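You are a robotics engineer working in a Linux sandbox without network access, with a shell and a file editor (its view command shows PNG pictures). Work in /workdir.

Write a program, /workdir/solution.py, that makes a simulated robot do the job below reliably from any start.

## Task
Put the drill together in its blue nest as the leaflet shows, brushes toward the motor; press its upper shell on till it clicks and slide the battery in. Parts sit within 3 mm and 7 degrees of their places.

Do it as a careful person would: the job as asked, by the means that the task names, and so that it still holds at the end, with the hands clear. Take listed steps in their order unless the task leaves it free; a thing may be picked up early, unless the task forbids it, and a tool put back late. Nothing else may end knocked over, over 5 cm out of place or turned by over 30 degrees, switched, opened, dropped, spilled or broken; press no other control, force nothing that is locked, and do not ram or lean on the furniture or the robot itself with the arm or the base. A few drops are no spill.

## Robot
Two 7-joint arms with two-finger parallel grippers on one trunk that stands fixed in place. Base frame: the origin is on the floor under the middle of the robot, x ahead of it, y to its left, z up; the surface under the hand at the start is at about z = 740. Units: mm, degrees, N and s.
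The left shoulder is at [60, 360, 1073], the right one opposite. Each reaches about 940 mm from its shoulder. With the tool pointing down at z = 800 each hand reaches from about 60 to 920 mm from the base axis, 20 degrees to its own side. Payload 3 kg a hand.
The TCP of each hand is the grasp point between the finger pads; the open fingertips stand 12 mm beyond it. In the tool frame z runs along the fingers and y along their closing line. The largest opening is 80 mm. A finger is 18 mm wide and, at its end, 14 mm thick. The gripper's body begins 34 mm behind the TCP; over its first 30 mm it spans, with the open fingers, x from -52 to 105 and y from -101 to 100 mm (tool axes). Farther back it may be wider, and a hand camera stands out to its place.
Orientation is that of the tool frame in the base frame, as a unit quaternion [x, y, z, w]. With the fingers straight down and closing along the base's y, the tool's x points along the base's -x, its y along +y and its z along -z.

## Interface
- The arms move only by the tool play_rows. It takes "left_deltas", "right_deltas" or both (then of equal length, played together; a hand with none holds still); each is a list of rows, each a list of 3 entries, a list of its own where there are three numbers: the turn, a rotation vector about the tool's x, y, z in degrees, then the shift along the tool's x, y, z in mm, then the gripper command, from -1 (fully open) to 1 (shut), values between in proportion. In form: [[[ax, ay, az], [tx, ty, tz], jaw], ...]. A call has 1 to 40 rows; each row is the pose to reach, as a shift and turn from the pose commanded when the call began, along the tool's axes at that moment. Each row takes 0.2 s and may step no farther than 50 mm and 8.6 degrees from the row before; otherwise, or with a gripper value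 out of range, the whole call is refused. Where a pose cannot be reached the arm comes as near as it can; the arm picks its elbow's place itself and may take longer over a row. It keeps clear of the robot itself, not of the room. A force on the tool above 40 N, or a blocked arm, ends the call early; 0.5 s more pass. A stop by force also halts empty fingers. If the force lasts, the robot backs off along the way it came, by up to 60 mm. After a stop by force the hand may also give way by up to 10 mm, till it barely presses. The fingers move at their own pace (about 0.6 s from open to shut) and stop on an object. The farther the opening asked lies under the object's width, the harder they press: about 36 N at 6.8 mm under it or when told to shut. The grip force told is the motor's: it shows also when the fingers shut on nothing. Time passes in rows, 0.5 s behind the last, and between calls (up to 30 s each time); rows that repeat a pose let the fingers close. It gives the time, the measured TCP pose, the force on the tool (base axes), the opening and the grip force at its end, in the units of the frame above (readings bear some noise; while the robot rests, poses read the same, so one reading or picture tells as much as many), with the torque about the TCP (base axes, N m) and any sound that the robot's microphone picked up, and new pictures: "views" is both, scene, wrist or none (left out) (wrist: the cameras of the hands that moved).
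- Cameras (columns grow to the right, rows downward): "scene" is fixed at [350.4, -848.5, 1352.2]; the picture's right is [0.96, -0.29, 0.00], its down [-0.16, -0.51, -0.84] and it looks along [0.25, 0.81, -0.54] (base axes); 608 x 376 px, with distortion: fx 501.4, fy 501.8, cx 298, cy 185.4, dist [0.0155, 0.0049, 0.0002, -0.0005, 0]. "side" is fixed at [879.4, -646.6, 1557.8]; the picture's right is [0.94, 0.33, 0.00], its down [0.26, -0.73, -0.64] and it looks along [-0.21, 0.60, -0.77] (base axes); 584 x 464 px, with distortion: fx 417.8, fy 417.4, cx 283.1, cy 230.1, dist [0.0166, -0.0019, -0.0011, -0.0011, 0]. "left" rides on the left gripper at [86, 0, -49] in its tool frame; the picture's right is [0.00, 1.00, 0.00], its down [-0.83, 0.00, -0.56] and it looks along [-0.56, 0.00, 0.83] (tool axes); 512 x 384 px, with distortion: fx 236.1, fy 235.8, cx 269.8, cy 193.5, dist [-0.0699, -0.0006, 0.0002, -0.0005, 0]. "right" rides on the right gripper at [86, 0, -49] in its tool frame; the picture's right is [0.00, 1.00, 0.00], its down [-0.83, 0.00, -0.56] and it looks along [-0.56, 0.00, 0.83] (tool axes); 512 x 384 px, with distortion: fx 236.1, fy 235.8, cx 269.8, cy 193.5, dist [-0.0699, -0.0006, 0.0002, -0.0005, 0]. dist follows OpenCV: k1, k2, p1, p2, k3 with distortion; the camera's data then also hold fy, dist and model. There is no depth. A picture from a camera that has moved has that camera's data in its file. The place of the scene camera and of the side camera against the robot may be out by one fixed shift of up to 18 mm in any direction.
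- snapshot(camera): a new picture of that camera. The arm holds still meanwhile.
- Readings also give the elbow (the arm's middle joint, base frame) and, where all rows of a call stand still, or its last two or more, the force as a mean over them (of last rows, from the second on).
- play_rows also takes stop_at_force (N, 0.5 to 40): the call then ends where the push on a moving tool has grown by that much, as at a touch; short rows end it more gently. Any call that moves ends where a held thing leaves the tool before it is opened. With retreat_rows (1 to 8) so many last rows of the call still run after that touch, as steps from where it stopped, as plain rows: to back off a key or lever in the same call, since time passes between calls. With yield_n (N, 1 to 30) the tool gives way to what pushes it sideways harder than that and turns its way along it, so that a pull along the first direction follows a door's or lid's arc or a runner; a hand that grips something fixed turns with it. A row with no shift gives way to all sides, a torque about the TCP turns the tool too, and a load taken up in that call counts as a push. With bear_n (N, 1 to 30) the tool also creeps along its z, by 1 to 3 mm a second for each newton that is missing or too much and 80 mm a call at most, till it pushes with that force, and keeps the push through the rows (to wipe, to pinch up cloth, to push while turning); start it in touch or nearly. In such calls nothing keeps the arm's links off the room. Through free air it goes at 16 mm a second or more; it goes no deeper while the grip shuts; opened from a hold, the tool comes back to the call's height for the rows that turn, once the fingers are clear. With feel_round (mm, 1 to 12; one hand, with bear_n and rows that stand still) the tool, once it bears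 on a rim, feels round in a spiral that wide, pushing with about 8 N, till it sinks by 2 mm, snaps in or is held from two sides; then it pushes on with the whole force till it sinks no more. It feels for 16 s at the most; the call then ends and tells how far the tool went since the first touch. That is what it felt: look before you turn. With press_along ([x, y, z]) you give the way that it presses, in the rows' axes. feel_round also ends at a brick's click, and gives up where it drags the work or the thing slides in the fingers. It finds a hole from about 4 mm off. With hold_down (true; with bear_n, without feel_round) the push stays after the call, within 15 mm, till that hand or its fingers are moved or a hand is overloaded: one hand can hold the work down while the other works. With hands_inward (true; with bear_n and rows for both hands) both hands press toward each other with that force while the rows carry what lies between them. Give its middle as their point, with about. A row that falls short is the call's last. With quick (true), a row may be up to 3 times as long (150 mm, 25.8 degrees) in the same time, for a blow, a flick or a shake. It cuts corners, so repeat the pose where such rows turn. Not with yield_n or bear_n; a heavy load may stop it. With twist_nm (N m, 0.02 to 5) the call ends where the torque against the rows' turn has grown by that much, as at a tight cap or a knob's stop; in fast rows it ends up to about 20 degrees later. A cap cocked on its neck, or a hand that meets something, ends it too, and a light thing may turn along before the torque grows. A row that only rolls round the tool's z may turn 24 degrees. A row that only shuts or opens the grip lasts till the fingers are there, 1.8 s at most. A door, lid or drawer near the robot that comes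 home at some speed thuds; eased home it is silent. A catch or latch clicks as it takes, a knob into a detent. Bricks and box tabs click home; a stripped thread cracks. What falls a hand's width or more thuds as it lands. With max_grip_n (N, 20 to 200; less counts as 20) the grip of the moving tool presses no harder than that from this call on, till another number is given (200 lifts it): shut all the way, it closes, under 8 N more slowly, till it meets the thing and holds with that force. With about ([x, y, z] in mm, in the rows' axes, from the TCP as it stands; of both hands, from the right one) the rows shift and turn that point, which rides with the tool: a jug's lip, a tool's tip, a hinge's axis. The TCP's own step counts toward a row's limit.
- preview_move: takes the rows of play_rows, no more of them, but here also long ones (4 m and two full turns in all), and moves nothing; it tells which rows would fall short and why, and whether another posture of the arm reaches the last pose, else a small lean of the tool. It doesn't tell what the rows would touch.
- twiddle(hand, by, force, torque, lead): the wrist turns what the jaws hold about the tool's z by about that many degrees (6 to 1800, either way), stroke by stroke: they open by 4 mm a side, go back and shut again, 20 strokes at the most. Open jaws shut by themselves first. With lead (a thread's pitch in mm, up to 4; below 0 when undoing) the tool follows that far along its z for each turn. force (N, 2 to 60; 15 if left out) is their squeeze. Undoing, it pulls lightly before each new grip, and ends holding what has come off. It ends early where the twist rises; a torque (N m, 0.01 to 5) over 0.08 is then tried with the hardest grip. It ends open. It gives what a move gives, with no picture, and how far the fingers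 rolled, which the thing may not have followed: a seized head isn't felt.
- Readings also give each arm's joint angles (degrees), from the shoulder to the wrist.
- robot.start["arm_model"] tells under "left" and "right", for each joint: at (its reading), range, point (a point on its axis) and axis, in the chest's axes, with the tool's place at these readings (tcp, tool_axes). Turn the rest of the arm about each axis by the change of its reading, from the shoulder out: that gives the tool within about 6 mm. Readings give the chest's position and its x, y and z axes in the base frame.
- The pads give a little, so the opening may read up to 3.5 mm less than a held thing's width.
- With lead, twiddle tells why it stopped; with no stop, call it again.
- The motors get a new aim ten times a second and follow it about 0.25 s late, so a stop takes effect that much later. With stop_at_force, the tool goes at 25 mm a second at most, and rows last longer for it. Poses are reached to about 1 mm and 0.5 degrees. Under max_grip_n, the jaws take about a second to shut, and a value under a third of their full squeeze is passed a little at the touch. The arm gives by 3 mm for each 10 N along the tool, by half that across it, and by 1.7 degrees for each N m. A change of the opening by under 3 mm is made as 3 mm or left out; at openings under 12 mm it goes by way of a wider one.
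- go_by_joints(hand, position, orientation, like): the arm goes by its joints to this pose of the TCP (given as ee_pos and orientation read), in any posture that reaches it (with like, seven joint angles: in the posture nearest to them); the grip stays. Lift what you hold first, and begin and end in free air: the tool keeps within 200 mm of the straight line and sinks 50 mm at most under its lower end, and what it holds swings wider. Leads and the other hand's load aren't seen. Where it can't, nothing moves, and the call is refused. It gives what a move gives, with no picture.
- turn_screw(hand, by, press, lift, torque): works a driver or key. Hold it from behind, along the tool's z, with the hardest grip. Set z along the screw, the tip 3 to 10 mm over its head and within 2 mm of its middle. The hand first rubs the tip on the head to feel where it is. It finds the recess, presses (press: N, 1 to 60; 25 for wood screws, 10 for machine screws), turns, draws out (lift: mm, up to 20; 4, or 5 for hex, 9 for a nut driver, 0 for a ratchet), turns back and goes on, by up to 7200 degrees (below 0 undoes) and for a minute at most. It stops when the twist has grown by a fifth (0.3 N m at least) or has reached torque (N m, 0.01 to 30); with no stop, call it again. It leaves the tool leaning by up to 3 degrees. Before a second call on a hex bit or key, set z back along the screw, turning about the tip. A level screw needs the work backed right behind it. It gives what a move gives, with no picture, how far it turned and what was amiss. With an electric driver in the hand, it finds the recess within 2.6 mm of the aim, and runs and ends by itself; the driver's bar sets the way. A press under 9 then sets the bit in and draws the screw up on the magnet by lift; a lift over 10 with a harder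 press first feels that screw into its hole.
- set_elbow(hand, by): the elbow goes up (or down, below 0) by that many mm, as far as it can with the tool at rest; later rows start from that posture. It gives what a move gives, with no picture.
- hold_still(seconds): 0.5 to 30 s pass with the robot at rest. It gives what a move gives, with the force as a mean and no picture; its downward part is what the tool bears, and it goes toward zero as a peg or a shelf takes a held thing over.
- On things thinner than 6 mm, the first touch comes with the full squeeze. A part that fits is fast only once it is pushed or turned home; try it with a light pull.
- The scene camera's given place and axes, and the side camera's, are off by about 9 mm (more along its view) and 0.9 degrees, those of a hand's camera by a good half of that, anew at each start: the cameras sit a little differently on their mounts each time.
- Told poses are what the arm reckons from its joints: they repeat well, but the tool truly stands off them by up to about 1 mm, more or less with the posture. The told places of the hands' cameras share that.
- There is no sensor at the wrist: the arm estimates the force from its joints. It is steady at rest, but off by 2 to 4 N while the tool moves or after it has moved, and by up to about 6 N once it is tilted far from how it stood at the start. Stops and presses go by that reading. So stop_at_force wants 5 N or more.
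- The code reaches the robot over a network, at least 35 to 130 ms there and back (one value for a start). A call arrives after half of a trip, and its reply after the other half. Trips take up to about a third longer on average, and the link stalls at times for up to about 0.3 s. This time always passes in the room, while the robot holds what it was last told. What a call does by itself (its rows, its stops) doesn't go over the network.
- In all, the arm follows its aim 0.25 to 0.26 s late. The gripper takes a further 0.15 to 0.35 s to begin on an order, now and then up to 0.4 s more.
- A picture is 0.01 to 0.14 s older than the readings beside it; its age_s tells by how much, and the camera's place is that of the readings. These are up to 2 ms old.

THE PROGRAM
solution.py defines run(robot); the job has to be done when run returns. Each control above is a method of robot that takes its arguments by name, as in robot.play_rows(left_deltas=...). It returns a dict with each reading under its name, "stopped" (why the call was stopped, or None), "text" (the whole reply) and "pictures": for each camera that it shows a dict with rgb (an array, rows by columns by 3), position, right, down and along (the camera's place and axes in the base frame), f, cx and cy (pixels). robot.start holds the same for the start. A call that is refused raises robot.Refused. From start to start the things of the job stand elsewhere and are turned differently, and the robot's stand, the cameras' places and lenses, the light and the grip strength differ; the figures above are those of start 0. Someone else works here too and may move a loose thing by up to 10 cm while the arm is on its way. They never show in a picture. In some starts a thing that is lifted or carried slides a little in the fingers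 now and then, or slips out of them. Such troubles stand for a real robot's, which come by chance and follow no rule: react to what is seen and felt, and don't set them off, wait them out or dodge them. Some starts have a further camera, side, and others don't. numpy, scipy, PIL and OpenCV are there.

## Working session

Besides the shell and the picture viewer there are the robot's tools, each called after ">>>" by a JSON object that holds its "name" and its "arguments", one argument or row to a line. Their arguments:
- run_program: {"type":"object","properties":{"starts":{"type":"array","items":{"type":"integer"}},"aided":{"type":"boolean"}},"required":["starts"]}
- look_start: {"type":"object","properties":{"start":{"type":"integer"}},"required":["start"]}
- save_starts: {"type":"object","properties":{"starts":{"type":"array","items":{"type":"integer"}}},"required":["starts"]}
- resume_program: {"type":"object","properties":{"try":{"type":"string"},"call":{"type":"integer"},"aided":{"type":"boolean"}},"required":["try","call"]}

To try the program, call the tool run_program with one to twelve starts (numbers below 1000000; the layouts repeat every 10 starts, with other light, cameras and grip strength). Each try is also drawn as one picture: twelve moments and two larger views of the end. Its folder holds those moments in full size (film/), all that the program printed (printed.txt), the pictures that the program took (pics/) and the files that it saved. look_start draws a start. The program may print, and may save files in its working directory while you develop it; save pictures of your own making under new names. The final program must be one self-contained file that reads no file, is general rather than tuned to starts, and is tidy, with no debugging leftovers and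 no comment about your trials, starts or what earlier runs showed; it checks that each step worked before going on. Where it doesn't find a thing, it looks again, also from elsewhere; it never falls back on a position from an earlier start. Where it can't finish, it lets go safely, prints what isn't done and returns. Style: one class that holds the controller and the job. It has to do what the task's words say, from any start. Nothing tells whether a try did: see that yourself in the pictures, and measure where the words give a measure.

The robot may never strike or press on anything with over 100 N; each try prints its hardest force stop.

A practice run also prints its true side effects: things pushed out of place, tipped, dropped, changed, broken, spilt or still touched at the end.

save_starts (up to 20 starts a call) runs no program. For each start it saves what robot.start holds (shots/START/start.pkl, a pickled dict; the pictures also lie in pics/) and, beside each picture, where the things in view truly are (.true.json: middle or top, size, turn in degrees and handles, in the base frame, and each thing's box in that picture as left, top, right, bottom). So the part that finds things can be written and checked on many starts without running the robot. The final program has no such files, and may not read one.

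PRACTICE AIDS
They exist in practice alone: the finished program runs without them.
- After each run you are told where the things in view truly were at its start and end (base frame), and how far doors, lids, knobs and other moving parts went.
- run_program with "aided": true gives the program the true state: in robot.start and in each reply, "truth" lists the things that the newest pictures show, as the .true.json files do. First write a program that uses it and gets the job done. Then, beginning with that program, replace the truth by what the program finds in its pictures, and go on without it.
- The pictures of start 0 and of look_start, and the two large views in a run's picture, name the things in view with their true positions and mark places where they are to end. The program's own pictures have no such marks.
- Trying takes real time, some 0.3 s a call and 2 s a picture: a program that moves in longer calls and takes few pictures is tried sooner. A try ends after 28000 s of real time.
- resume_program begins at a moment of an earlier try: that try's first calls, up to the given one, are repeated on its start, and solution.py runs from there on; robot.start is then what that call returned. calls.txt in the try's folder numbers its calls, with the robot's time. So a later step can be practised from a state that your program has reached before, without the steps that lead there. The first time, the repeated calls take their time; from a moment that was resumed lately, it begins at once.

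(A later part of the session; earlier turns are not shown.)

```bash
cd /workdir; sed -n 1,430p src/e_job.py
```

```text
# ---------------------------------------------------------------- the job

DOWN = np.diag([-1.0, 1.0, -1.0, 1.0])
TIP = 11.5
FIELD = (305, 372)
BOLDEST_FIRST = ["upper shell", "battery", "gear unit", "motor", "trigger switch", "control board", "capacitor",
                 "speed slide", "terminal block", "dust filter", "reversing lever", "brush holder", "belt clip",
                 "work light"]
SIDESTEPS = [(0, 0), (0, 0), (1, 0), (-1, 0), (0, 1), (0, -1), (1, 1), (-1, -1), (1, -1), (-1, 1)]


def tool_pose(stance):
    """The tool's pose from its position and the yaw, tilt and roll away from straight down."""
    return pose(stance[:3], *stance[3:]) @ DOWN


def between_fingers(body, tool):
    """The limits, along the closing line, of what lies between the fingers; the tool is in the shape's frame."""
    x, y, z = apply(inverse(tool), body.points).T
    y = np.r_[0, y[(abs(x) < 9.5) & (z < TIP)]]
    return y.min(), y.max()


def tip_depth(tilt):
    """How far the fingertips of a tilted tool reach below its TCP."""
    return TIP * np.cos(np.radians(tilt)) + 9 * abs(np.sin(np.radians(tilt)))


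def is_upright(frame):
    return frame[2, 2] > np.cos(np.radians(4))


def pitch_for(part):
    """The spacing of places in a search for a part."""
    return max(4, part.shape.radius / 9)


def attitudes(part, down):
    """The turns to try in a search for a part that has a direction down."""
    whole = part.kind.symmetry if down[2] == -1 else 360
    return yawed(levelling(down), np.arange(0, whole, 15 if part.shape.radius > 40 else 22.5))


class DrillJob:
    """Drives both arms and builds the drill. A step that goes wrong raises RuntimeError."""

    def __init__(self, robot):
        self.robot, self.reading = robot, robot.start
        self.palm, self.finger = hand_parts()
        self.table = thing(shape([block("table", (0, 1400), 1200, (-40, 0))], 400), pose((0, 0, TABLE)))
        self.sketch, self.shell, self.plate = (thing(body(), None) for body in (nest_sketch, lower_shell, nest_plate))
        self.parts = [Record(kind=sort, shape=sort.shape, seat=seat, pose=None, home=False, lost=True, tries=0,
                             failed=[])
                      for sort in kinds() for seat in sort.seats]
        self.lid, self.battery = self.parts[-2:]
        self.cards, self.latched = [], False
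        self.hands = [Record(name="right", side=-1), Record(name="left", side=1)]
        for hand in self.hands:
            hand.shoulder = np.add(self.reading["chest position"], (60, 360 * hand.side, 0))
            hand.aim, hand.gap, hand.load, hand.white = self.tool(hand), 80.0, None, np.array([155.0, 150, 136])
            hand.camera = hand.mount = inverse(hand.aim) @ camera_pose(self.reading["pictures"][hand.name])
            hand.posture, hand.first_view = self.read(hand, "joint angles"), self.view(hand)

    # ------------------------------------------------------------ sensing

    def read(self, hand, name):
        return np.array(self.reading[f"{hand.name}_{name}"], float)

    def tool(self, hand):
        turn = Rotation.from_quat(self.read(hand, "orientation")).as_rotvec(degrees=True)
        return nudge(np.r_[self.read(hand, "ee_pos"), turn])

    def fingers(self, tool, gap):
        return [thing(self.finger, tool @ pose((0, s * gap / 2, 0), 90 - 90 * s)) for s in SIDES]

    def view(self, hand):
        """The hand's picture of the last reply."""
        picture = self.reading["pictures"][hand.name]
        hand.white = table_colour(picture["rgb"], hand.white)
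        view = straighten(picture, hand.white)
        view.tool = camera_pose(picture) @ inverse(hand.mount)
        view.tool[:3, 3] = self.read(hand, "ee_pos")
        view.pose = view.tool @ hand.camera
        view.near = self.fingers(view.tool, self.read(hand, "finger_gap"))
        return view

    def is_held(self, item):
        return item is self.hands[0].load or item is self.hands[1].load

    def things(self, but=None):
        """Everything that is known to stand on the table."""
        return [item for item in [self.shell, self.plate] + self.cards + self.parts
                if item.pose is not None and item is not but and not self.is_held(item)]

    def backdrop(self, part):
        """The things, other than a part, whose poses are sure."""
        return [item for item in self.things(part) if not item.lost]

    def around(self, item):
        """What may hide a thing or lie behind it."""
        return [self.table] + [other for other in self.backdrop(item)
                               if length(middle(other) - middle(item)) < other.shape.radius + item.shape.radius + 60]

    def take_note(self, hand):
        """Follow what the last reply tells of the shell's catch and of the hand's load."""
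        heard = str(self.reading.get("heard"))
        snap, pop = max(heard.rfind("snap"), heard.rfind("click")), heard.rfind("pop")
        if snap != pop:
            self.latched = snap > pop
        part, gap = hand.load, self.read(hand, "finger_gap")
        if part and (gap < 3 or (gap < part.width - 3 and self.read(hand, "grasp_force") < 8)):
            hand.load, hand.aim = None, self.tool(hand)
            part.pose, part.lost = hand.aim @ part.hold, True
            part.pose[2, 3] = TABLE
            raise RuntimeError(f"the {part.kind.name} slipped out of the fingers")

    # ------------------------------------------------------------ moving

    def stance(self, hand, tool):
        """Position, yaw, tilt and roll of a tool pose, with the yaw nearest the middle of the wrist's range."""
        yaw, tilt, roll = Rotation.from_matrix((tool @ DOWN)[:3, :3]).as_euler("ZYX", degrees=True)
        easy = self.easy_yaw(hand, tool[:3, 3])
        return np.r_[tool[:3, 3], easy + wrap(yaw - easy), tilt, roll]

    def easy_yaw(self, hand, place):
        x, y, _ = place - hand.shoulder
        return np.degrees(np.arctan2(y, x)) - 45 * hand.side

    def slack(self, hand, tool):
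        """How far a pose lies within the arm's reach and the wrist's turn."""
        x, y, z = apply(inverse(tool), hand.shoulder)
        stretch = np.hypot(np.hypot(x, y) - 88, z + 207)
        turn = abs(self.stance(hand, tool)[3] - self.easy_yaw(hand, tool[:3, 3]))
        return min(716 - stretch, stretch - 300, 152 - turn)

    def room(self, tool, gap, part=None, most=8.0, load=None):
        """How far a hand and its load stay from everything but the part that it handles."""
        others = self.things(part)
        movers = [thing(self.palm, tool)] + self.fingers(tool, gap)
        movers += [thing(load.shape, tool @ load.hold)] if load else []
        for item, margin in zip(movers, (3, 0, 0, 0)):
            floor = apply(item.pose, item.shape.corners)[:, 2].min() - TABLE
            most = distance(item, others, min(floor, most + margin)) - margin
        return most

    def at_cruise(self, tool):
        """A tool pose, raised if need be till the hand and a load would pass over the work."""
        top = max([TABLE + 48] + [summit(part) for part in self.parts if not part.lost and not self.is_held(part)])
        lowest = min(tool[2, 3] - TIP, apply(tool, self.palm.corners)[:, 2].min() + 12)
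        return raised(tool, max(0, top + 32.5 - lowest))

    def path(self, hand, tools, step, turn=7.5):
        """Poses along straight lines from each tool pose to the next."""
        stances, poses = [self.stance(hand, tool) for tool in tools], []
        for first, last in zip(stances, stances[1:]):
            count = int(max(length(last[:3] - first[:3]) / step, length(last[3:] - first[3:]) / turn)) + 1
            poses += [tool_pose(stance) for stance in np.linspace(first, last, count + 1)[1:]]
        return poses

    def rows(self, hand, tools):
        rows, before = [], np.zeros(3)
        for tool in tools:
            shift, turn = np.split(six(inverse(hand.aim) @ tool), 2)
            before = min(turn, turn - 360 * unit(turn), key=lambda way: length(way - before))
            rows.append([before.tolist(), shift.tolist(), 1 - hand.gap / 40])
        return {hand.name + "_deltas": rows}

    def play(self, hand, tools, look=False, **options):
        """Play tool poses as rows; tells whether they ran to their end."""
        tools = tools + tools[-1:] * look
        for first in range(0, len(tools), 40):
            batch, views = tools[first:first + 40], "wrist" if look and first + 40 >= len(tools) else "none"
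            self.reading = self.robot.play_rows(views=views, **self.rows(hand, batch), **options)
            hand.aim, miss = batch[-1], six(inverse(batch[-1]) @ self.tool(hand))
            trace("play", hand, options, miss, self.reading)  # dev
            self.take_note(hand)
            if self.reading["stopped"] or (not options and length(miss[:3]) > 12):
                hand.aim = self.tool(hand)
                return False
        return True

    def move(self, hand, *tools, step=None, look=False):
        """Go through free air along straight lines; with look, returns the view from the end."""
        step = step or (20 if hand.load else 35)
        if not self.play(hand, self.path(hand, (hand.aim,) + tools, step), look):
            raise RuntimeError(f"the {hand.name} arm stopped short: {self.reading['stopped']}")
        return self.view(hand) if look else None

    def feel(self, hand, tool, step, force=7, look=False):
        """Go to a pose, stopping at a touch; tells whether it got there."""
        return self.play(hand, self.path(hand, (hand.aim, tool), step), look, stop_at_force=force)

    def settle(self, hand, point, goal, tolerance, way=(0, 0, 0)):
        """Correct what the joints' friction leaves, till a point that rides on the tool is at its goal.

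        With a way, the tool creeps along it, and only the miss across it counts.
        """
        for _ in range(6):
            miss = goal - apply(self.tool(hand), point)
            miss -= np.multiply(way, miss @ way)
            if length(miss) < tolerance:
                return
            self.play(hand, [pose(0.7 * miss + np.multiply(way, 0.4)) @ hand.aim])

    def ease(self, hand):
        """Take back a push: aim at where the tool is."""
        self.move(hand, pose(self.tool(hand)[:3, 3] - hand.aim[:3, 3]) @ hand.aim)

    def set_gap(self, hand, gap, look=False):
        hand.gap = float(np.clip(gap, 0, 80))
        self.play(hand, [hand.aim] * 4, look)

    def prepare(self, hand):
        """Get the other arm out of the way, and this one out of a posture that has wound itself up."""
        self.park(self.hands[hand is self.hands[0]])
        if not hand.load and abs(self.read(hand, "joint angles")[2]) > 45:
            self.park(hand)

    def travel(self, hand, goal, look=False):
        self.prepare(hand)
        return self.cross(hand, goal, look)

    def bypasses(self, hand, start, end):
        """Short ways by one corner that keep a load from over the open shell, the best first."""
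        first, last = self.stance(hand, start), self.stance(hand, end)
        corners = np.r_[first[None, :2], grid(self.shell.pose[:3, 3] - (60, 0, 0), 200, 40)[:, :2]]
        legs = np.array([np.linspace(stance[:2], corners, 16) for stance in (first, last)])
        spots = np.insert(legs, 2, TABLE + 10, axis=-1).reshape(-1, 3)
        over = clearance(self.lid.shape, apply(inverse(self.shell.pose), spots)).reshape(legs.shape[:3]) < 25
        lengths = length(legs[:, -1] - legs[:, 0])
        for i in np.argsort((lengths * (1 + 4 * over.mean(1))).sum(0))[:25]:
            between = first + (last - first) * lengths[0, i] / (lengths[:, i].sum() + 1e-9)
            yield [start, tool_pose([*corners[i], *between[2:]]), end]

    def cross(self, hand, goal, look=False):
        """Rise, cross over by a free way and come down on the goal."""
        start, end = self.at_cruise(hand.aim), self.at_cruise(goal)
        ways = list(self.bypasses(hand, start, end) if hand.load else []) + [[start, end]]
        for shift in [pose((0, 0, 30))] + [pose((-back, 0, back / 2)) for back in (60, 130, 200)]:
            ways += [[start, shift @ start, end], [start, shift @ end, end], [start, shift @ start, shift @ end, end]]
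        hub = np.array([540, 100 * hand.side, max(start[2, 3], end[2, 3]) + 70])
        ways.append([start] + [pose(hub - tool[:3, 3]) @ tool for tool in (start, end)] + [end])
        least = min(4, *(self.room(tool, hand.gap, load=hand.load) - 1 for tool in (start, end)))
        reach = min(0, self.slack(hand, start)) - 4
        for way in ways:
            if all(self.slack(hand, tool) > reach and self.room(tool, hand.gap, load=hand.load) > least
                   for tool in self.path(hand, way, 20)[:-1]):
                return self.move(hand, *way, goal, look=look)
        raise RuntimeError(f"no free way for the {hand.name} hand")

    def park(self, hand):
        """Lift a hand high over the other arm's way, in the arm's first posture."""
        spot = [660, 330 * hand.side, TABLE + 540]
        if length(hand.aim[:3, 3] - spot) < 20:
            return
        if hand.aim[2, 3] < TABLE + 270:
            self.cross(hand, tool_pose([560, 200 * hand.side, TABLE + 280, 0, 0, 0]))
        self.reading = self.robot.go_by_joints(hand=hand.name, position=spot, orientation=[0, 1, 0, 0],
                                               like=hand.posture.tolist())
        trace("note", "parked", hand.name, self.read(hand, "joint angles"), self.reading["stopped"])  # dev
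        hand.aim = self.tool(hand)

    def peer(self, hand, place, yaw=0):
        """The view from over a place, shifted as far as reach and room demand."""
        for back in sorted(range(-150, 400, 15), key=abs):
            tool = tool_pose([*(place + back * unit(hand.shoulder - place) * (1, 1, 0)), yaw, 0, 0])
            if self.slack(hand, tool) > 5 and self.room(tool, 80, most=20) > 15:
                self.move(hand, self.at_cruise(hand.aim))
                hand.gap = 80.0
                return self.travel(hand, tool, look=True)
        raise RuntimeError("no place to look from")

    def look_round(self, hand, point, height=95, count=3):
        """Views that show a point from unlike sides, from as near as reach and room allow."""
        stances = np.array([[*spot, self.easy_yaw(hand, spot) + turn, 0, 0] for turn in range(-135, 136, 27)
                            for spot in grid(np.r_[point[:2], TABLE + height], 210, 30)])
        cameras = np.array([tool_pose(stance) @ hand.camera for stance in stances])
        ways = unit(point - cameras[:, :3, 3])
        _, down, depth = np.einsum("nij,ni->jn", cameras[:, :3, :3], ways)
        costs = (length(point - cameras[:, :3, 3]) + 400 * (1 - depth) + 2000 * np.maximum(0, down - 0.2)
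                 + 100 * (cast(self.things(), point + (0, 0, 5), cameras[:, :3, 3])[0] < 1))
        chosen = []
        for _ in range(count):
            free = (i for i in np.argsort(costs) if self.slack(hand, tool_pose(stances[i])) > 5
                    and self.room(tool_pose(stances[i]), 80, most=20) > 15)
            for i in islice(free, 1):
                chosen.append(i)
                costs += 600 * np.maximum(0, ways @ ways[i] - 0.65)
        self.move(hand, self.at_cruise(hand.aim))
        hand.gap = 80.0
        return [self.travel(hand, tool_pose(stances[i]), look=True) for i in sorted(chosen)]

    def overlook(self, hand, tool, point):
        """The view of a point from as steeply above as may be, with the hand turned as for the tool pose."""
        for shift in (60, 40, 20, 0, -20):
            spot = self.at_cruise(pose(-shift * unit(tool[:3, 0] * (1, 1, 0))) @ tool)
            _, down, depth = apply(inverse(spot @ hand.camera), point)
            if down > -0.55 * depth and self.slack(hand, spot) > 0 and self.room(spot, hand.gap, load=hand.load) > 4:
                return self.travel(hand, spot, look=True)
        return self.travel(hand, self.at_cruise(tool), look=True)

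    # ------------------------------------------------------------ finding things

    def find_nest(self):
        body, views = self.sketch.shape, [hand.first_view for hand in self.hands]
        for hand in [None] + self.hands:
            if hand:
                views.append(self.peer(hand, np.array([480, 200 * hand.side, TABLE + 330])))
            places = grid(np.array([620, 0, TABLE + body.middle[2]]), (220, 360), 15)
            found = identify(body, [evidence(view) for view in views], [(places, yawed(np.eye(3), range(0, 360, 10)))],
                             [self.table], 15, 4)
            if found and found.score > 0.2:
                self.sketch.pose = self.shell.pose = self.plate.pose = found.pose
                return
        raise RuntimeError("the nest is not in sight")

    def overview(self, hand):
        """Views of the hand's side of the table."""
        return [self.peer(hand, self.shell.pose[:3, 3] + (x, y * hand.side, 150))
                for x, y in ((-88, 90), (87, 90), (87, 300), (-88, 300), (-263, 300), (-263, 90))]

    def calibrate_hand(self, hand):
        """Find where the camera truly sits, from turned views of the nest; returns the overview it took."""
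        centre, sketch = middle(self.sketch), self.sketch
        turned = [self.peer(hand, np.r_[centre[:2], TABLE + 115], self.easy_yaw(hand, centre) - hand.side * turn)
                  for turn in (120, 40, -40, -120)]
        seen = [polish(sketch.shape, [evidence(view)], centre, sketch.pose[:3, :3], [], 14, 3) for view in turned]
        (place, shift), *_ = np.linalg.lstsq([[1, -view.tool[:2, 0] @ [1, 1j]] for view in turned],
                                             [(item or sketch).pose[:2, 3] @ [1, 1j] for item in seen], rcond=None)
        self.shell.pose = self.plate.pose = pose((place.real, place.imag, TABLE), heading(self.shell.pose))
        overview = self.overview(hand)
        hand.camera = calibrate(turned + overview, pose((shift.real, -shift.imag, 0)) @ hand.mount,
                                [self.shell, self.plate], [self.table])
        trace("calib", hand, self, turned + overview, shift)  # dev
        return overview

    def survey(self):
        """Find the nest, the leaflets beside it and the parts."""
        self.find_nest()
        views = [view for hand in self.hands for view in self.calibrate_hand(hand)]
        atlas, foot = [evidence(view, hidden=[self.shell]) for view in views], self.shell.pose[:3, 3] + (150, 0, 0)
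        for _ in range(2):
            shown = [maps for side in SIDES for maps in best_maps(atlas, foot + (0, 160 * side, 0), 2)]
            frame = find_card(shown, foot, 130) if shown else None
            if frame is not None:
                self.cards.append(thing(leaflet(), frame))
                foot = frame[:3, 3] - (0, 560, 0)
        for maps in atlas:
            maps.free &= ~cover(maps.view, self.cards)
        for part in sorted(self.parts, key=lambda part: BOLDEST_FIRST.index(part.kind.name)):
            spots = grid(self.shell.pose[:3, 3] - (45, 0, 0), FIELD, pitch_for(part))
            found = self.search(part, atlas, spots[self.elbow_room(spots, part, 3) >= 3], part.kind.downs[:1])
            if found and found.score > 0.1:
                part.pose, part.lost = found.pose, False
                for maps in atlas:
                    maps.free &= ~cover(maps.view, [part])

    def elbow_room(self, spots, part, most):
        """How far spots on the table lie from everything but a part; no more than most is told."""
        room = np.full(len(spots), float(most))
        for item in self.things(part):
            near = np.flatnonzero(length(spots - middle(item)) < item.shape.radius + most + 10)
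            room[near] = np.minimum(room[near],
                                    clearance(item.shape, apply(inverse(item.pose), spots[near] + (0, 0, 5))))
        return room

    def search(self, part, atlas, spots, downs, alike=3):
        """The best match of a part that rests over one of the spots with one of the directions down, or None."""
        body = part.shape
        trials = [(spots + (0, 0, ((body.corners - body.middle) @ down).max()), attitudes(part, down)) for down in downs]
        found = identify(body, atlas, trials, [self.table, self.shell, self.plate], pitch_for(part),
                         7 + len(downs), alike)
        trace("found", part, found)  # dev
        return found

    def footings(self, part, centre, reach):
        """Spots on the table, or on what stands on it, about a centre and within the work place."""
        spots, eye = grid(np.r_[centre[:2], TABLE], reach, pitch_for(part)), np.r_[centre[:2], TABLE + 1e4]
        spots[:, 2] += 1e4 * (1 - np.minimum(cast(self.backdrop(part), eye, spots)[0], 1))
        return spots[(abs(spots - self.shell.pose[:3, 3] + (45, 0, 0))[:, :2] < np.add(FIELD, 70)).all(1)]

    def nearer_hand(self, point):
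        return min(self.hands, key=lambda hand: length(hand.shoulder - point) - 80 * (hand.aim[2, 3] < TABLE + 400))

    def guesses(self, part):
        """Where a part may be: where it was last seen, then round about, then anywhere on the table."""
        def sightings(views, centre, reach):
            atlas = [evidence(view, self.backdrop(part), self.cards) for view in views]
            spots = self.footings(part, centre, reach)
            for _ in range(2):
                found = self.search(part, atlas, spots, part.kind.downs)
                if not found or found.score < 0.08:
                    return
                yield middle(found)
                spots = spots[length((spots - middle(found))[:, :2]) > part.shape.radius]

        if part.pose is not None:
            last = middle(part)
            yield last
            yield from sightings([self.peer(self.nearer_hand(last), np.r_[last[:2] + offset, TABLE + 160])
                                  for offset in ((-60, -70), (-60, 70), (70, 70), (70, -70))], last, 160)
        yield from sightings([view for hand in self.hands for view in self.overview(hand)], self.shell.pose[:3, 3], 480)

    def examine(self, part, point):
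        """The best match of a part, in any attitude, from close views of a point; or None."""
        body, pitch, scene = part.shape, pitch_for(part), self.backdrop(part)
        views = self.look_round(self.nearer_hand(point), point, 80 + 0.6 * max(body.radius, 25))
        atlas = [evidence(view, scene, self.cards) for view in views]
        resting = self.search(part, atlas, self.footings(part, point, 7 * pitch), part.kind.downs, 12)
        if resting and resting.score > 0.25:
            point = middle(resting)
        places = np.concatenate([grid(point + (0, 0, level * pitch), 2.1 * pitch, pitch) for level in range(-3, 4)])
        places = places[places[:, 2] > TABLE]
        found = identify(body, atlas, [(places, attitudes(part, down)) for down in sphere(60)], [self.table] + scene,
                         pitch, 10, 10, loose=True)
        trace("found", part, found)  # dev
        if resting and (not found or resting.score > found.score - 0.04):
            found = resting
        if found and part.kind.grey_top and head_down(found, views, scene):
            found.pose = found.pose @ pivot(body.middle, tilt=180)
        if found and part.kind.axis:
            found.pose = unrolled(found, part.kind.axis)
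        trace("examined", part, found, views, self)  # dev
        return found

    def relocate(self, part):
        """Find a part anew, looking on till a match is beyond doubt."""
        best = Record(score=0.2, pose=None)
        for point in self.guesses(part):
```

```bash
cd /workdir; sed -n 430,870p src/e_job.py
```

```text
        for point in self.guesses(part):
            best = max(best, self.examine(part, point) or best, key=lambda found: found.score)
            if best.score > 0.33:
                break
        if best.pose is None:
            raise RuntimeError(f"the {part.kind.name} is not to be found")
        part.pose, part.lost, part.home = best.pose, False, self.fits(part, best.pose)

    def recognise(self, part, views):
        """Fit a part near its believed pose, trying the quarter turns in which it may look alike."""
        scene, alike = self.around(part), part.shape.radius < 20 and is_upright(part.pose)
        atlas = [evidence(view, scene[1:]) for view in views]
        turns = yawed(part.pose[:3, :3], range(0, part.kind.symmetry if alike else 1, 90))
        found = [polish(part.shape, atlas, middle(part), turn, scene, 3, 9) for turn in turns]
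        best = max(filter(None, found), key=lambda item: item.score, default=None)
        newest = best and scores(atlas[-1], part.shape, middle(best)[None], best.pose[None, :3, :3]).item()
        trace("recognise", part, found, newest)  # dev
        if not best or best.score < 0.17 or newest < 0.05:
            part.lost = True
            raise RuntimeError(f"the {part.kind.name} is not where it was")
        if part.kind.symmetry < 90 and alike:
            best.pose = centred(part.shape, middle(best), part.pose[:3, :3])
        turned = length(six(inverse(part.pose) @ best.pose)[3:]) > 20
        part.pose = best.pose
        if turned:
            raise RuntimeError(f"the {part.kind.name} stands otherwise than it seemed")

    def measure_shell(self, views):
        """Follow the shell, which has some play in its nest."""
        top, seat = (self.lid, self.lid.seat) if self.lid.home else (self.shell, np.eye(4))
        before = self.shell.pose  # dev
        fit = refine(top, views, self.around(top), (1, 1, 0.7, 0.15, 0.15, 0.4))
        frame = top.pose @ inverse(seat)
        self.shell.pose = pose(frame[:3, 3], heading(frame))
        trace("fit", "shell", top, views, fit, self, six(inverse(before) @ self.shell.pose))  # dev
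        for part in self.parts:
            if part.home:
                part.pose = self.shell.pose @ part.seat

    def fits(self, part, frame):
        """Whether a pose is that of a part in its place."""
        seat, centre = self.shell.pose @ part.seat, part.shape.middle
        turn = min(length(six(inverse(seat) @ frame @ pose(yaw=spin))[3:]) for spin in range(0, 360, part.kind.symmetry))
        return length(apply(frame, centre) - apply(seat, centre)) < 2.8 and turn < (13 if part.kind.sags else 8)

    def is_seated(self, part, views):
        """Whether views show a part at its place in the shell."""
        part.pose = self.shell.pose @ part.seat
        seen = thing(part.shape, part.pose)
        fit = refine(seen, views, self.around(part), np.r_[2, 2, 2, 4 - 3.9 * np.array(part.kind.axis or (0, 0, 0))])
        trace("fit", "seated " + part.kind.name, seen, views, fit, self, six(inverse(part.pose) @ seen.pose))  # dev
        return fit[0] > 0.2 and self.fits(part, seen.pose)

    def verify(self, hand, part, views):
        """Make sure that a part is in its place, with a closer look if the views leave a doubt."""
        part.home = self.is_seated(part, views)
        if not part.home:
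            views = self.look_round(hand, middle(part), 100)
            self.measure_shell(views)
            part.home = self.is_seated(part, views)
        if not part.home:
            part.lost = True
            raise RuntimeError(f"the {part.kind.name} does not sit in its place")

    # ------------------------------------------------------------ planning

    def grips(self, part, tilt=0):
        """Ways to hold an upright part: the tool's pose in the part's frame, the width and a weight against it."""
        rise = tip_depth(tilt) - TIP
        return [Record(tool=tool_pose([x, y, z + rise, direction + flip, tilt, 0]), width=width, weight=weight)
                for (x, y, z, direction, width, weight), flip in product(part.kind.grips, (-90, 90))]

    def access(self, hand, part, tool, width):
        """The cost of a tool pose at a part, infinite where it can't be taken, and the opening to use."""
        slack = min(self.slack(hand, tool), self.slack(hand, self.at_cruise(tool)))
        for play in (13, 9, 6) if slack > 0 else ():
            room = self.room(tool, width + play, part, 3) if width + play <= 80 else 0
            if room > 1:
                astray = abs(apply(tool, self.palm.corners)[:, 1] - self.shell.pose[1, 3]).max() - FIELD[1]
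                failures = sum(name == hand.name and length(six(inverse(other) @ tool)) < 10
                               for name, other in part.failed)
                return (13 - play + 2 * (3 - room) + max(0, 34 - slack) / 4 + max(0, astray) / 8 + 6 * failures,
                        width + play)
        return np.inf, None

    def direct_plans(self, part, frame):
        """The ways to take a part from an upright pose straight to its seat, the best first."""
        plans, entry = [], self.shell.pose @ part.seat @ part.kind.entry
        for hand, grip in product(self.hands, self.grips(part)):
            cost, release = self.access(hand, part, entry @ grip.tool, grip.width)
            for spin in range(0, 360, part.kind.symmetry) if release else ():
                start = frame @ pose(yaw=spin)
                price, gap = self.access(hand, part, start @ grip.tool, grip.width)
                if gap:
                    plans.append(Record(cost=cost + price + 6 * grip.weight + (hand.side > 0), part=part, hand=hand,
                                        start=start, reach=grip.tool, gap=gap, grip=grip, goal=entry,
                                        release=release, final=True, base=None))
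        return sorted(plans, key=lambda plan: plan.cost)

    def leaning_takes(self, part, frame):
        """Takes of an upright part, from plain to awkward; it lines up with the fingers as they close."""
        for askew in ([(0, 0)], [(0, s * 18) for s in SIDES], [(s * 12, 0) for s in SIDES],
                      [(0, s * 33) for s in SIDES], list(product((-20, 20), (-22, 0, 22))),
                      list(product((-16, -8, 0, 8, 16), (-42, -33, 33, 42)))):
            yield [Record(cost=abs(tilt) / 4 + 2 * grip.weight, start=frame @ pose(yaw=spin), grip=grip,
                          reach=pivot(grip.tool[:3, 3], yaw=twist) @ grip.tool @ pivot((0, 0, 5), roll=roll),
                          down=part.kind.downs[0])
                   for (roll, twist), tilt, spin in product(askew, (0, 12, -12, 24, -22, 35, 44, 50),
                                                            range(0, 180, max(part.kind.symmetry, 30)))
                   for grip in self.grips(part, tilt)]

    def loose_grips(self, part, frame):
        """Ways to hold a part in any attitude from above, the fingers closing along one of its axes."""
        body, now = part.shape, -frame[2, :3]
        for across in np.r_[np.eye(3), -np.eye(3)][np.tile(abs(now) < 0.72, 2)]:
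            down, base = unit(now - across * (across @ now)), pose()
            base[:3, :3] = np.c_[np.cross(across, down), across, down]
            (left, _, top), (right, _, bottom) = np.sort(body.corners @ base[:3, :3], 0)[[0, -1]]
            for tilt, shift, bite in product((0, 12, -12, 24, -24, 35, 44), (0, -0.5, 0.5, -1, 1),
                                             {min(bite, bottom - top - 1.8) for bite in (7, 12, 0.7 * (bottom - top))}):
                tool = base @ pose(((left + right) / 2 + shift * max((right - left) / 2 - 6, 2), 0,
                                    top + bite - tip_depth(tilt)), tilt=tilt)
                low, high = between_fingers(body, tool)
                tool = tool @ pose((0, (low + high) / 2, 0))
                if high - low > 5 and distance(thing(self.palm, tool), [thing(body, pose())], 3) > 2:
                    yield Record(tool=tool, width=high - low, weight=abs(shift) + 20 / bite + abs(tilt) / 20)

    def tipping_takes(self, part, frame):
        """Takes of a fallen part: first those from which the wrist can stand it up, then those that lay it aside."""
        def takes(downs, askew):
            for grip, down, (level, twist) in product(grips, downs, askew):
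                slant, slope = (np.degrees(np.arccos(np.clip(cosine, -1, 1)))
                                for cosine in (grip.tool[:3, 2] @ down, frame[2, :3] @ grip.tool[:3, 1]))
                if slant < (80 if askew == [(0, 0)] else 50) and abs(grip.tool[:3, 1] @ down) < 0.35:
                    reach = grip.tool @ pivot((0, 0, 5), roll=level * (90 - slope)) @ pose(yaw=twist)
                    yield Record(cost=2 * grip.weight + slant / 10, start=frame, grip=grip, reach=reach, down=down)

        grips = list(self.loose_grips(part, frame))
        yield takes(part.kind.downs[:1], [(0, 0)])
        for askew in ([(0, 0)], [(1, 0)], [(1, -18), (1, 18)], [(1, -35), (1, 35)]):
            yield takes(part.kind.downs[1:5], askew)

    def free_spots(self, part):
        """Places with room about them to set a part down, the handiest first."""
        handy = np.array([520, 0, TABLE])
        spots = grid(handy, (100, 260), 20)
        room = self.elbow_room(spots, part, part.shape.radius + 35) - part.shape.radius
        order = np.argsort(length(spots - handy) - 8 * room)
        return list(spots[order[room[order] > 5][:8]])

    def stands(self, part):
        """Flat tops of loose parts, high enough for the hand to lie over while it sets a small part down."""
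        return [(apply(base.pose, spot), base)
                for base, spot in ((self.lid, (16, 0, 24)), (self.lid, (15, -60, 24)), (self.battery, (0, -17.5, 48)))
                if part.shape.radius < 35 and not base.lost and is_upright(base.pose)]

    def landings(self, part, take, spots):
        """Poses, with their stands, in which a take may set a part down with the hand clear of the table."""
        turn = levelling(take.start[:3, :3] @ take.down) @ take.start[:3, :3]
        droop = (apply(take.grip.tool, self.palm.corners) @ take.down).max() - (part.shape.corners @ take.down).max()
        return ((standing(part.shape, spot, pose(yaw=yaw)[:3, :3] @ turn), base)
                for spot, base in spots if spot[2] - droop > TABLE + 6 for yaw in (0, 45, -45, 90, -90, 135, -135, 180))

    def relay_plans(self, part, frame, batches=None):
        """Ways to bring a part from a pose to one from which the work can go on."""
        def serves(plan, goal):
            if self.access(plan.hand, part, goal @ plan.grip.tool, plan.grip.width)[0] > 8:
                return False
            if is_upright(goal):
                return any(onward.cost < 25 for onward in self.direct_plans(part, goal))
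            return any(self.relay_plans(part, goal, 1))

        fallen = frame[2, 2] < 0.8
        spots = [(spot, None) for spot in self.free_spots(part)]
        spots = spots[:4] + self.stands(part) if fallen else spots
        for takes in islice((self.tipping_takes if fallen else self.leaning_takes)(part, frame), batches):
            plans = []
            for take, hand in product([take for take in takes if any(self.landings(part, take, spots))], self.hands):
                wide = max(take.grip.width, 2 * max(np.abs(between_fingers(part.shape, take.reach))))
                cost, gap = self.access(hand, part, take.start @ take.reach, wide)
                if gap:
                    plans.append(Record(**dict(vars(take), cost=take.cost + cost), part=part, hand=hand, gap=gap,
                                        final=False))
            for plan in sorted(plans, key=lambda plan: plan.cost)[:60 if fallen else 5]:
                for goal, base in islice((pair for pair in self.landings(part, plan, spots) if serves(plan, pair[0])), 3):
                    yield Record(**vars(plan), goal=goal, base=base)

    def in_reach(self, plan):
        """Whether the robot says that the arm can follow a plan."""
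        hand, take, put = plan.hand, plan.start @ plan.reach, plan.goal @ plan.grip.tool
        self.prepare(hand)
        way = [hand.aim, self.at_cruise(take), take, self.at_cruise(take), self.at_cruise(put), put]
        reply = self.robot.preview_move(**self.rows(hand, self.path(hand, way, 250, 30)[:40]))
        if "short" in reply["text"]: trace("note", "preview", hand.name, self.stance(hand, take), self.stance(hand, put), reply["text"][:200])  # dev
        return "fall short" not in reply["text"]

    def choose_plan(self, part):
        """The next move toward seating a part, which may be to clear a neighbour out of the way."""
        direct = self.direct_plans(part, part.pose) if is_upright(part.pose) else []
        loose = [other for other in self.parts if other is not part and not other.home and not other.lost]
        near = [other for other in loose if distance(part, [other], 60) < 60]
        near.sort(key=lambda other: distance(part, [other], 60))
        doubtful = None
        for plans in [direct[:4]] + [islice(self.relay_plans(mover, mover.pose), 24) for mover in [part] + near]:
            for plan in plans:
                if self.in_reach(plan):
                    return plan
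                doubtful = doubtful or plan
        if not doubtful:
            part.lost = True
            raise RuntimeError(f"there is no way to take the {part.kind.name}")
        return doubtful

    # ------------------------------------------------------------ handling

    def pick(self, plan):
        part, hand = plan.part, plan.hand
        part.pose, hand.gap = plan.start, plan.gap
        views = [self.overlook(hand, part.pose @ plan.reach, middle(part))]
        self.recognise(part, views)
        tool = part.pose @ plan.reach
        views.append(self.move(hand, self.at_cruise(tool), raised(tool, summit(part) + 22 - tool[2, 3]), look=True))
        self.recognise(part, views)
        if not self.feel(hand, part.pose @ plan.reach, 5, look=True):
            raise RuntimeError(f"the fingers met something on the way to the {part.kind.name}")
        views.append(self.view(hand))
        self.recognise(part, views)
        up, axis = abs(part.pose[2, :3]), np.array(part.kind.axis or (0, 0, 0))
        fit = refine(part, views, self.around(part), np.r_[2 - 1.3 * up, 0.1 + 4 * up * (1 - axis)])
        trace("fit", "before grip", part, views[1:], fit, self, six(inverse(self.tool(hand)) @ part.pose @ plan.reach))  # dev
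        place = (part.pose @ plan.reach)[:3, 3]
        self.settle(hand, np.zeros(3), place, 1.2)
        self.set_gap(hand, 0)
        part.width = self.read(hand, "finger_gap")
        if not plan.grip.width - 4 < part.width < (plan.grip.width + 2 if plan.final else plan.gap - 2):
            part.lost = True
            self.set_gap(hand, plan.gap)
            raise RuntimeError(f"the fingers did not close on the {part.kind.name}")
        part.hold = pose(apply(inverse(self.tool(hand)), place) * (1, 0, 1)) @ inverse(plan.grip.tool)
        hand.load = part
        self.move(hand, raised(hand.aim, 15), step=5)

    def inspect_hold(self, hand, view):
        """See where the held part sits between the pads, and whether it has slid down."""
        part = hand.load
        part.pose, drops = view.tool @ part.hold, np.arange(-1, 9, 0.5)
        match = scores(evidence(view), part.shape, middle(part) - np.outer(drops, (0, 0, 1)),
                       part.pose[None, :3, :3]).ravel()
        slid = match.max() > match[drops < 1.5].max() + 0.06
        seen = thing(part.shape, raised(part.pose, -drops[match.argmax()] * slid))
        fit = refine(seen, [view], self.around(part), np.r_[0.5 * abs(part.hold[1, :3]) + (0, 0, 2), 0.3, 0.3, 0.5])
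        shift = six(inverse(view.tool) @ seen.pose @ inverse(part.hold))
        trace("fit", "in hand" + " SLID" * int(slid), seen, [view], fit, self, shift)  # dev
        part.hold = pose((0, 0.6 * shift[1], shift[2] * slid)) @ part.hold
        view.near.append(thing(part.shape, view.tool @ part.hold))

    def let_go(self, hand, gap):
        """Open the fingers and rise from the part; returns the view from before rising."""
        self.ease(hand)
        part, hand.load = hand.load, None
        part.pose = self.tool(hand) @ part.hold
        self.set_gap(hand, max(gap, 13), look=True)
        view = self.view(hand)
        self.move(hand, raised(hand.aim, 28), step=7)
        return view

    def set_down(self, hand, goal):
        part, tool = hand.load, goal @ inverse(hand.load.hold)
        self.travel(hand, raised(tool, 10))
        self.feel(hand, raised(tool, -3), 1.2, 6)
        self.let_go(hand, part.width + 7)
        part.pose = goal

    def push_in(self, hand, goal):
        """Push the held part along its last straight stretch; tells whether it got to the goal."""
        part = hand.load
        way = goal[:3, :3] @ -unit(part.kind.back)

        def rest():
            return (goal[:3, 3] - apply(self.tool(hand), part.hold[:3, 3])) @ way

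        self.move(hand, goal @ pose(part.kind.back) @ inverse(part.hold))
        self.settle(hand, part.hold[:3, 3], goal[:3, 3], 0.4, way)
        trace("note", "over", six(inverse(goal) @ self.tool(hand) @ part.hold))  # dev
        beyond = 5 if part is self.battery else 1.5 * (part.kind.entry[2, 3] == 0)
        self.feel(hand, pose(way * (rest() + beyond)) @ hand.aim, 1.2, 9)
        trace("note", "down", part.kind.name, six(inverse(goal) @ self.tool(hand) @ part.hold))  # dev
        if part is self.battery and rest() < 20:
            self.feel(hand, pose(way * (rest() + 7)) @ hand.aim, 1.2, 20)
            trace("note", "slid", six(inverse(goal) @ self.tool(hand) @ part.hold))  # dev
        if rest() < (1 if part is self.battery else 5):
            return True
        self.move(hand, pose(way * (rest() - length(part.kind.back))) @ hand.aim, step=5)
        return False

    def seat(self, plan):
        """Bring the held part to its place, trying a little aside where it catches, and let go of it."""
        part, hand = plan.part, plan.hand

        def entry():
            return self.shell.pose @ part.seat @ part.kind.entry

        def hover():
            return raised(entry() @ pose(part.kind.back) @ inverse(part.hold), 3)

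        views = [self.overlook(hand, hover(), entry()[:3, 3])]
        self.inspect_hold(hand, views[0])
        self.measure_shell(views)
        self.move(hand, self.at_cruise(hover()))
        for sidestep in SIDESTEPS:
            views.append(self.move(hand, hover(), step=20, look=True))
            self.inspect_hold(hand, views[-1])
            self.measure_shell(views)
            if self.push_in(hand, entry() @ pose(1.1 * np.insert(sidestep, abs(part.kind.back).argmax(), 0))):
                break
            views = []
        else:
            raise RuntimeError(f"the {part.kind.name} does not go in")
        if part is self.lid:
            self.feel(hand, raised(hand.aim, -16), 0.8, 28)
        views = [self.let_go(hand, plan.release)]
        self.verify(hand, part, views + [self.overlook(hand, hand.aim, middle(part))])

    def press_lid(self):
        """Press on the upper shell with shut fingers till its catch is heard."""
        hand = self.hands[0]
        for point in ((10, -35), (0, 0), (19, -85)):
            if not self.latched:
                tool = self.lid.pose @ tool_pose([*point, 24 + TIP + 6, 90, 0, 0])
                hand.gap = 0.0
                self.travel(hand, tool)
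                self.feel(hand, raised(tool, -20), 0.8, 32)
                self.move(hand, raised(tool, 20))
        if not self.latched:
            raise RuntimeError("the upper shell does not click")

    def right_up(self, part):
        """Jolts leave a part that sags leaning out of the wall: tip it back with the back of a finger."""
        frame = self.shell.pose @ part.seat
        starts = [frame @ tool_pose([3, part.shape.high[1] + 19, 17 + TIP, flip, 0, 0]) for flip in (0, 180)]
        hand, start = max(product(self.hands, starts), key=lambda pair: self.slack(*pair))
        hand.gap = 0.0
        self.measure_shell([self.travel(hand, raised(start, 20), look=True)])
        start = self.shell.pose @ part.seat @ inverse(frame) @ start
        self.settle(hand, np.zeros(3), raised(start, 20)[:3, 3], 0.6)
        if self.feel(hand, raised(hand.aim, start[2, 3] - self.tool(hand)[2, 3]), 2):
            start = hand.aim
            self.feel(hand, pose(-11 * frame[:3, 1]) @ start, 0.5, 5)
            trace("note", "righted", six(inverse(frame) @ self.tool(hand)))  # dev
            self.move(hand, start, step=1)
        self.move(hand, raised(hand.aim, 25), step=7)

    # ------------------------------------------------------------ the steps

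    def advance(self, part):
        """Make one move toward seating a part."""
        if part.lost:
            self.relocate(part)
        if part.home:
            return
        for base in (self.lid, self.battery):
            if base.lost and not is_upright(part.pose):
                self.relocate(base)
        plan = self.choose_plan(part)
        trace("plan", plan, self)  # dev
        hand, plain = plan.hand, is_upright(plan.start)
        if plan.base:
            self.recognise(plan.base, self.look_round(hand, middle(plan.base), 130, 2))
        if plan.final and (part is self.lid or part is self.battery):
            views = self.look_round(hand, middle(self.shell), 115)
            self.measure_shell(views)
            for inner in self.parts[:-2] if part is self.lid else []:
                self.verify(hand, inner, views)
        try:
            self.pick(plan)
            if plan.final:
                self.seat(plan)
            else:
                self.set_down(hand, plan.goal)
                plan.part.lost = not plain
        except (RuntimeError, self.robot.Refused):
            plan.part.failed.append((hand.name, plan.start @ plan.reach))
            if hand.load:
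                self.put_back(hand, plan.start @ plan.reach @ hand.load.hold if not plan.final else plan.start)
            raise

    def put_back(self, hand, frame):
        """Set the held part down where it came from or, failing that, gently on what is beneath it."""
        try:
            self.set_down(hand, frame)
        except (RuntimeError, self.robot.Refused):
            if hand.load:
                hand.load.lost = True
                self.feel(hand, raised(hand.aim, TABLE + TIP - hand.aim[2, 3]), 3, 6)
                self.let_go(hand, hand.load.width + 10)

    def attempt(self, step, *arguments):
        """Take a step; tells whether it went without a setback."""
        try:
            step(*arguments)
        except (RuntimeError, self.robot.Refused) as trouble:
            print(f"Setback: {trouble}.")
            return False
        return True

    def assemble(self):
        if not any(self.attempt(self.survey) for _ in range(2)):
            return
        while part := next((part for part in self.parts if not part.home), None):
            if not part.tries: trace("checkpoint", self)  # dev
            part.tries += 1
            if part.tries > 14:
                return
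            self.attempt(self.advance, part)
            if self.lid.home and not any(self.attempt(self.press_lid) for _ in range(2)):
                return
        trace("checkpoint", self)  # dev
        for part in self.parts:
            if part.kind.sags:
                self.attempt(self.right_up, part)
        self.attempt(self.press_lid)

    def run(self):
        self.assemble()
        trace("checkpoint", self)  # dev
        for hand in self.hands:
            any(self.attempt(self.park, hand) for _ in range(2))
        undone = [f"the {part.kind.name} is not in its place" for part in self.parts if not part.home]
        undone += ["the upper shell has not clicked"] * (self.lid.home and not self.latched)
        print("Not done: " + "; ".join(undone) + "." if undone else "The drill is together.")


def run(robot):
    DrillJob(robot).run()
```

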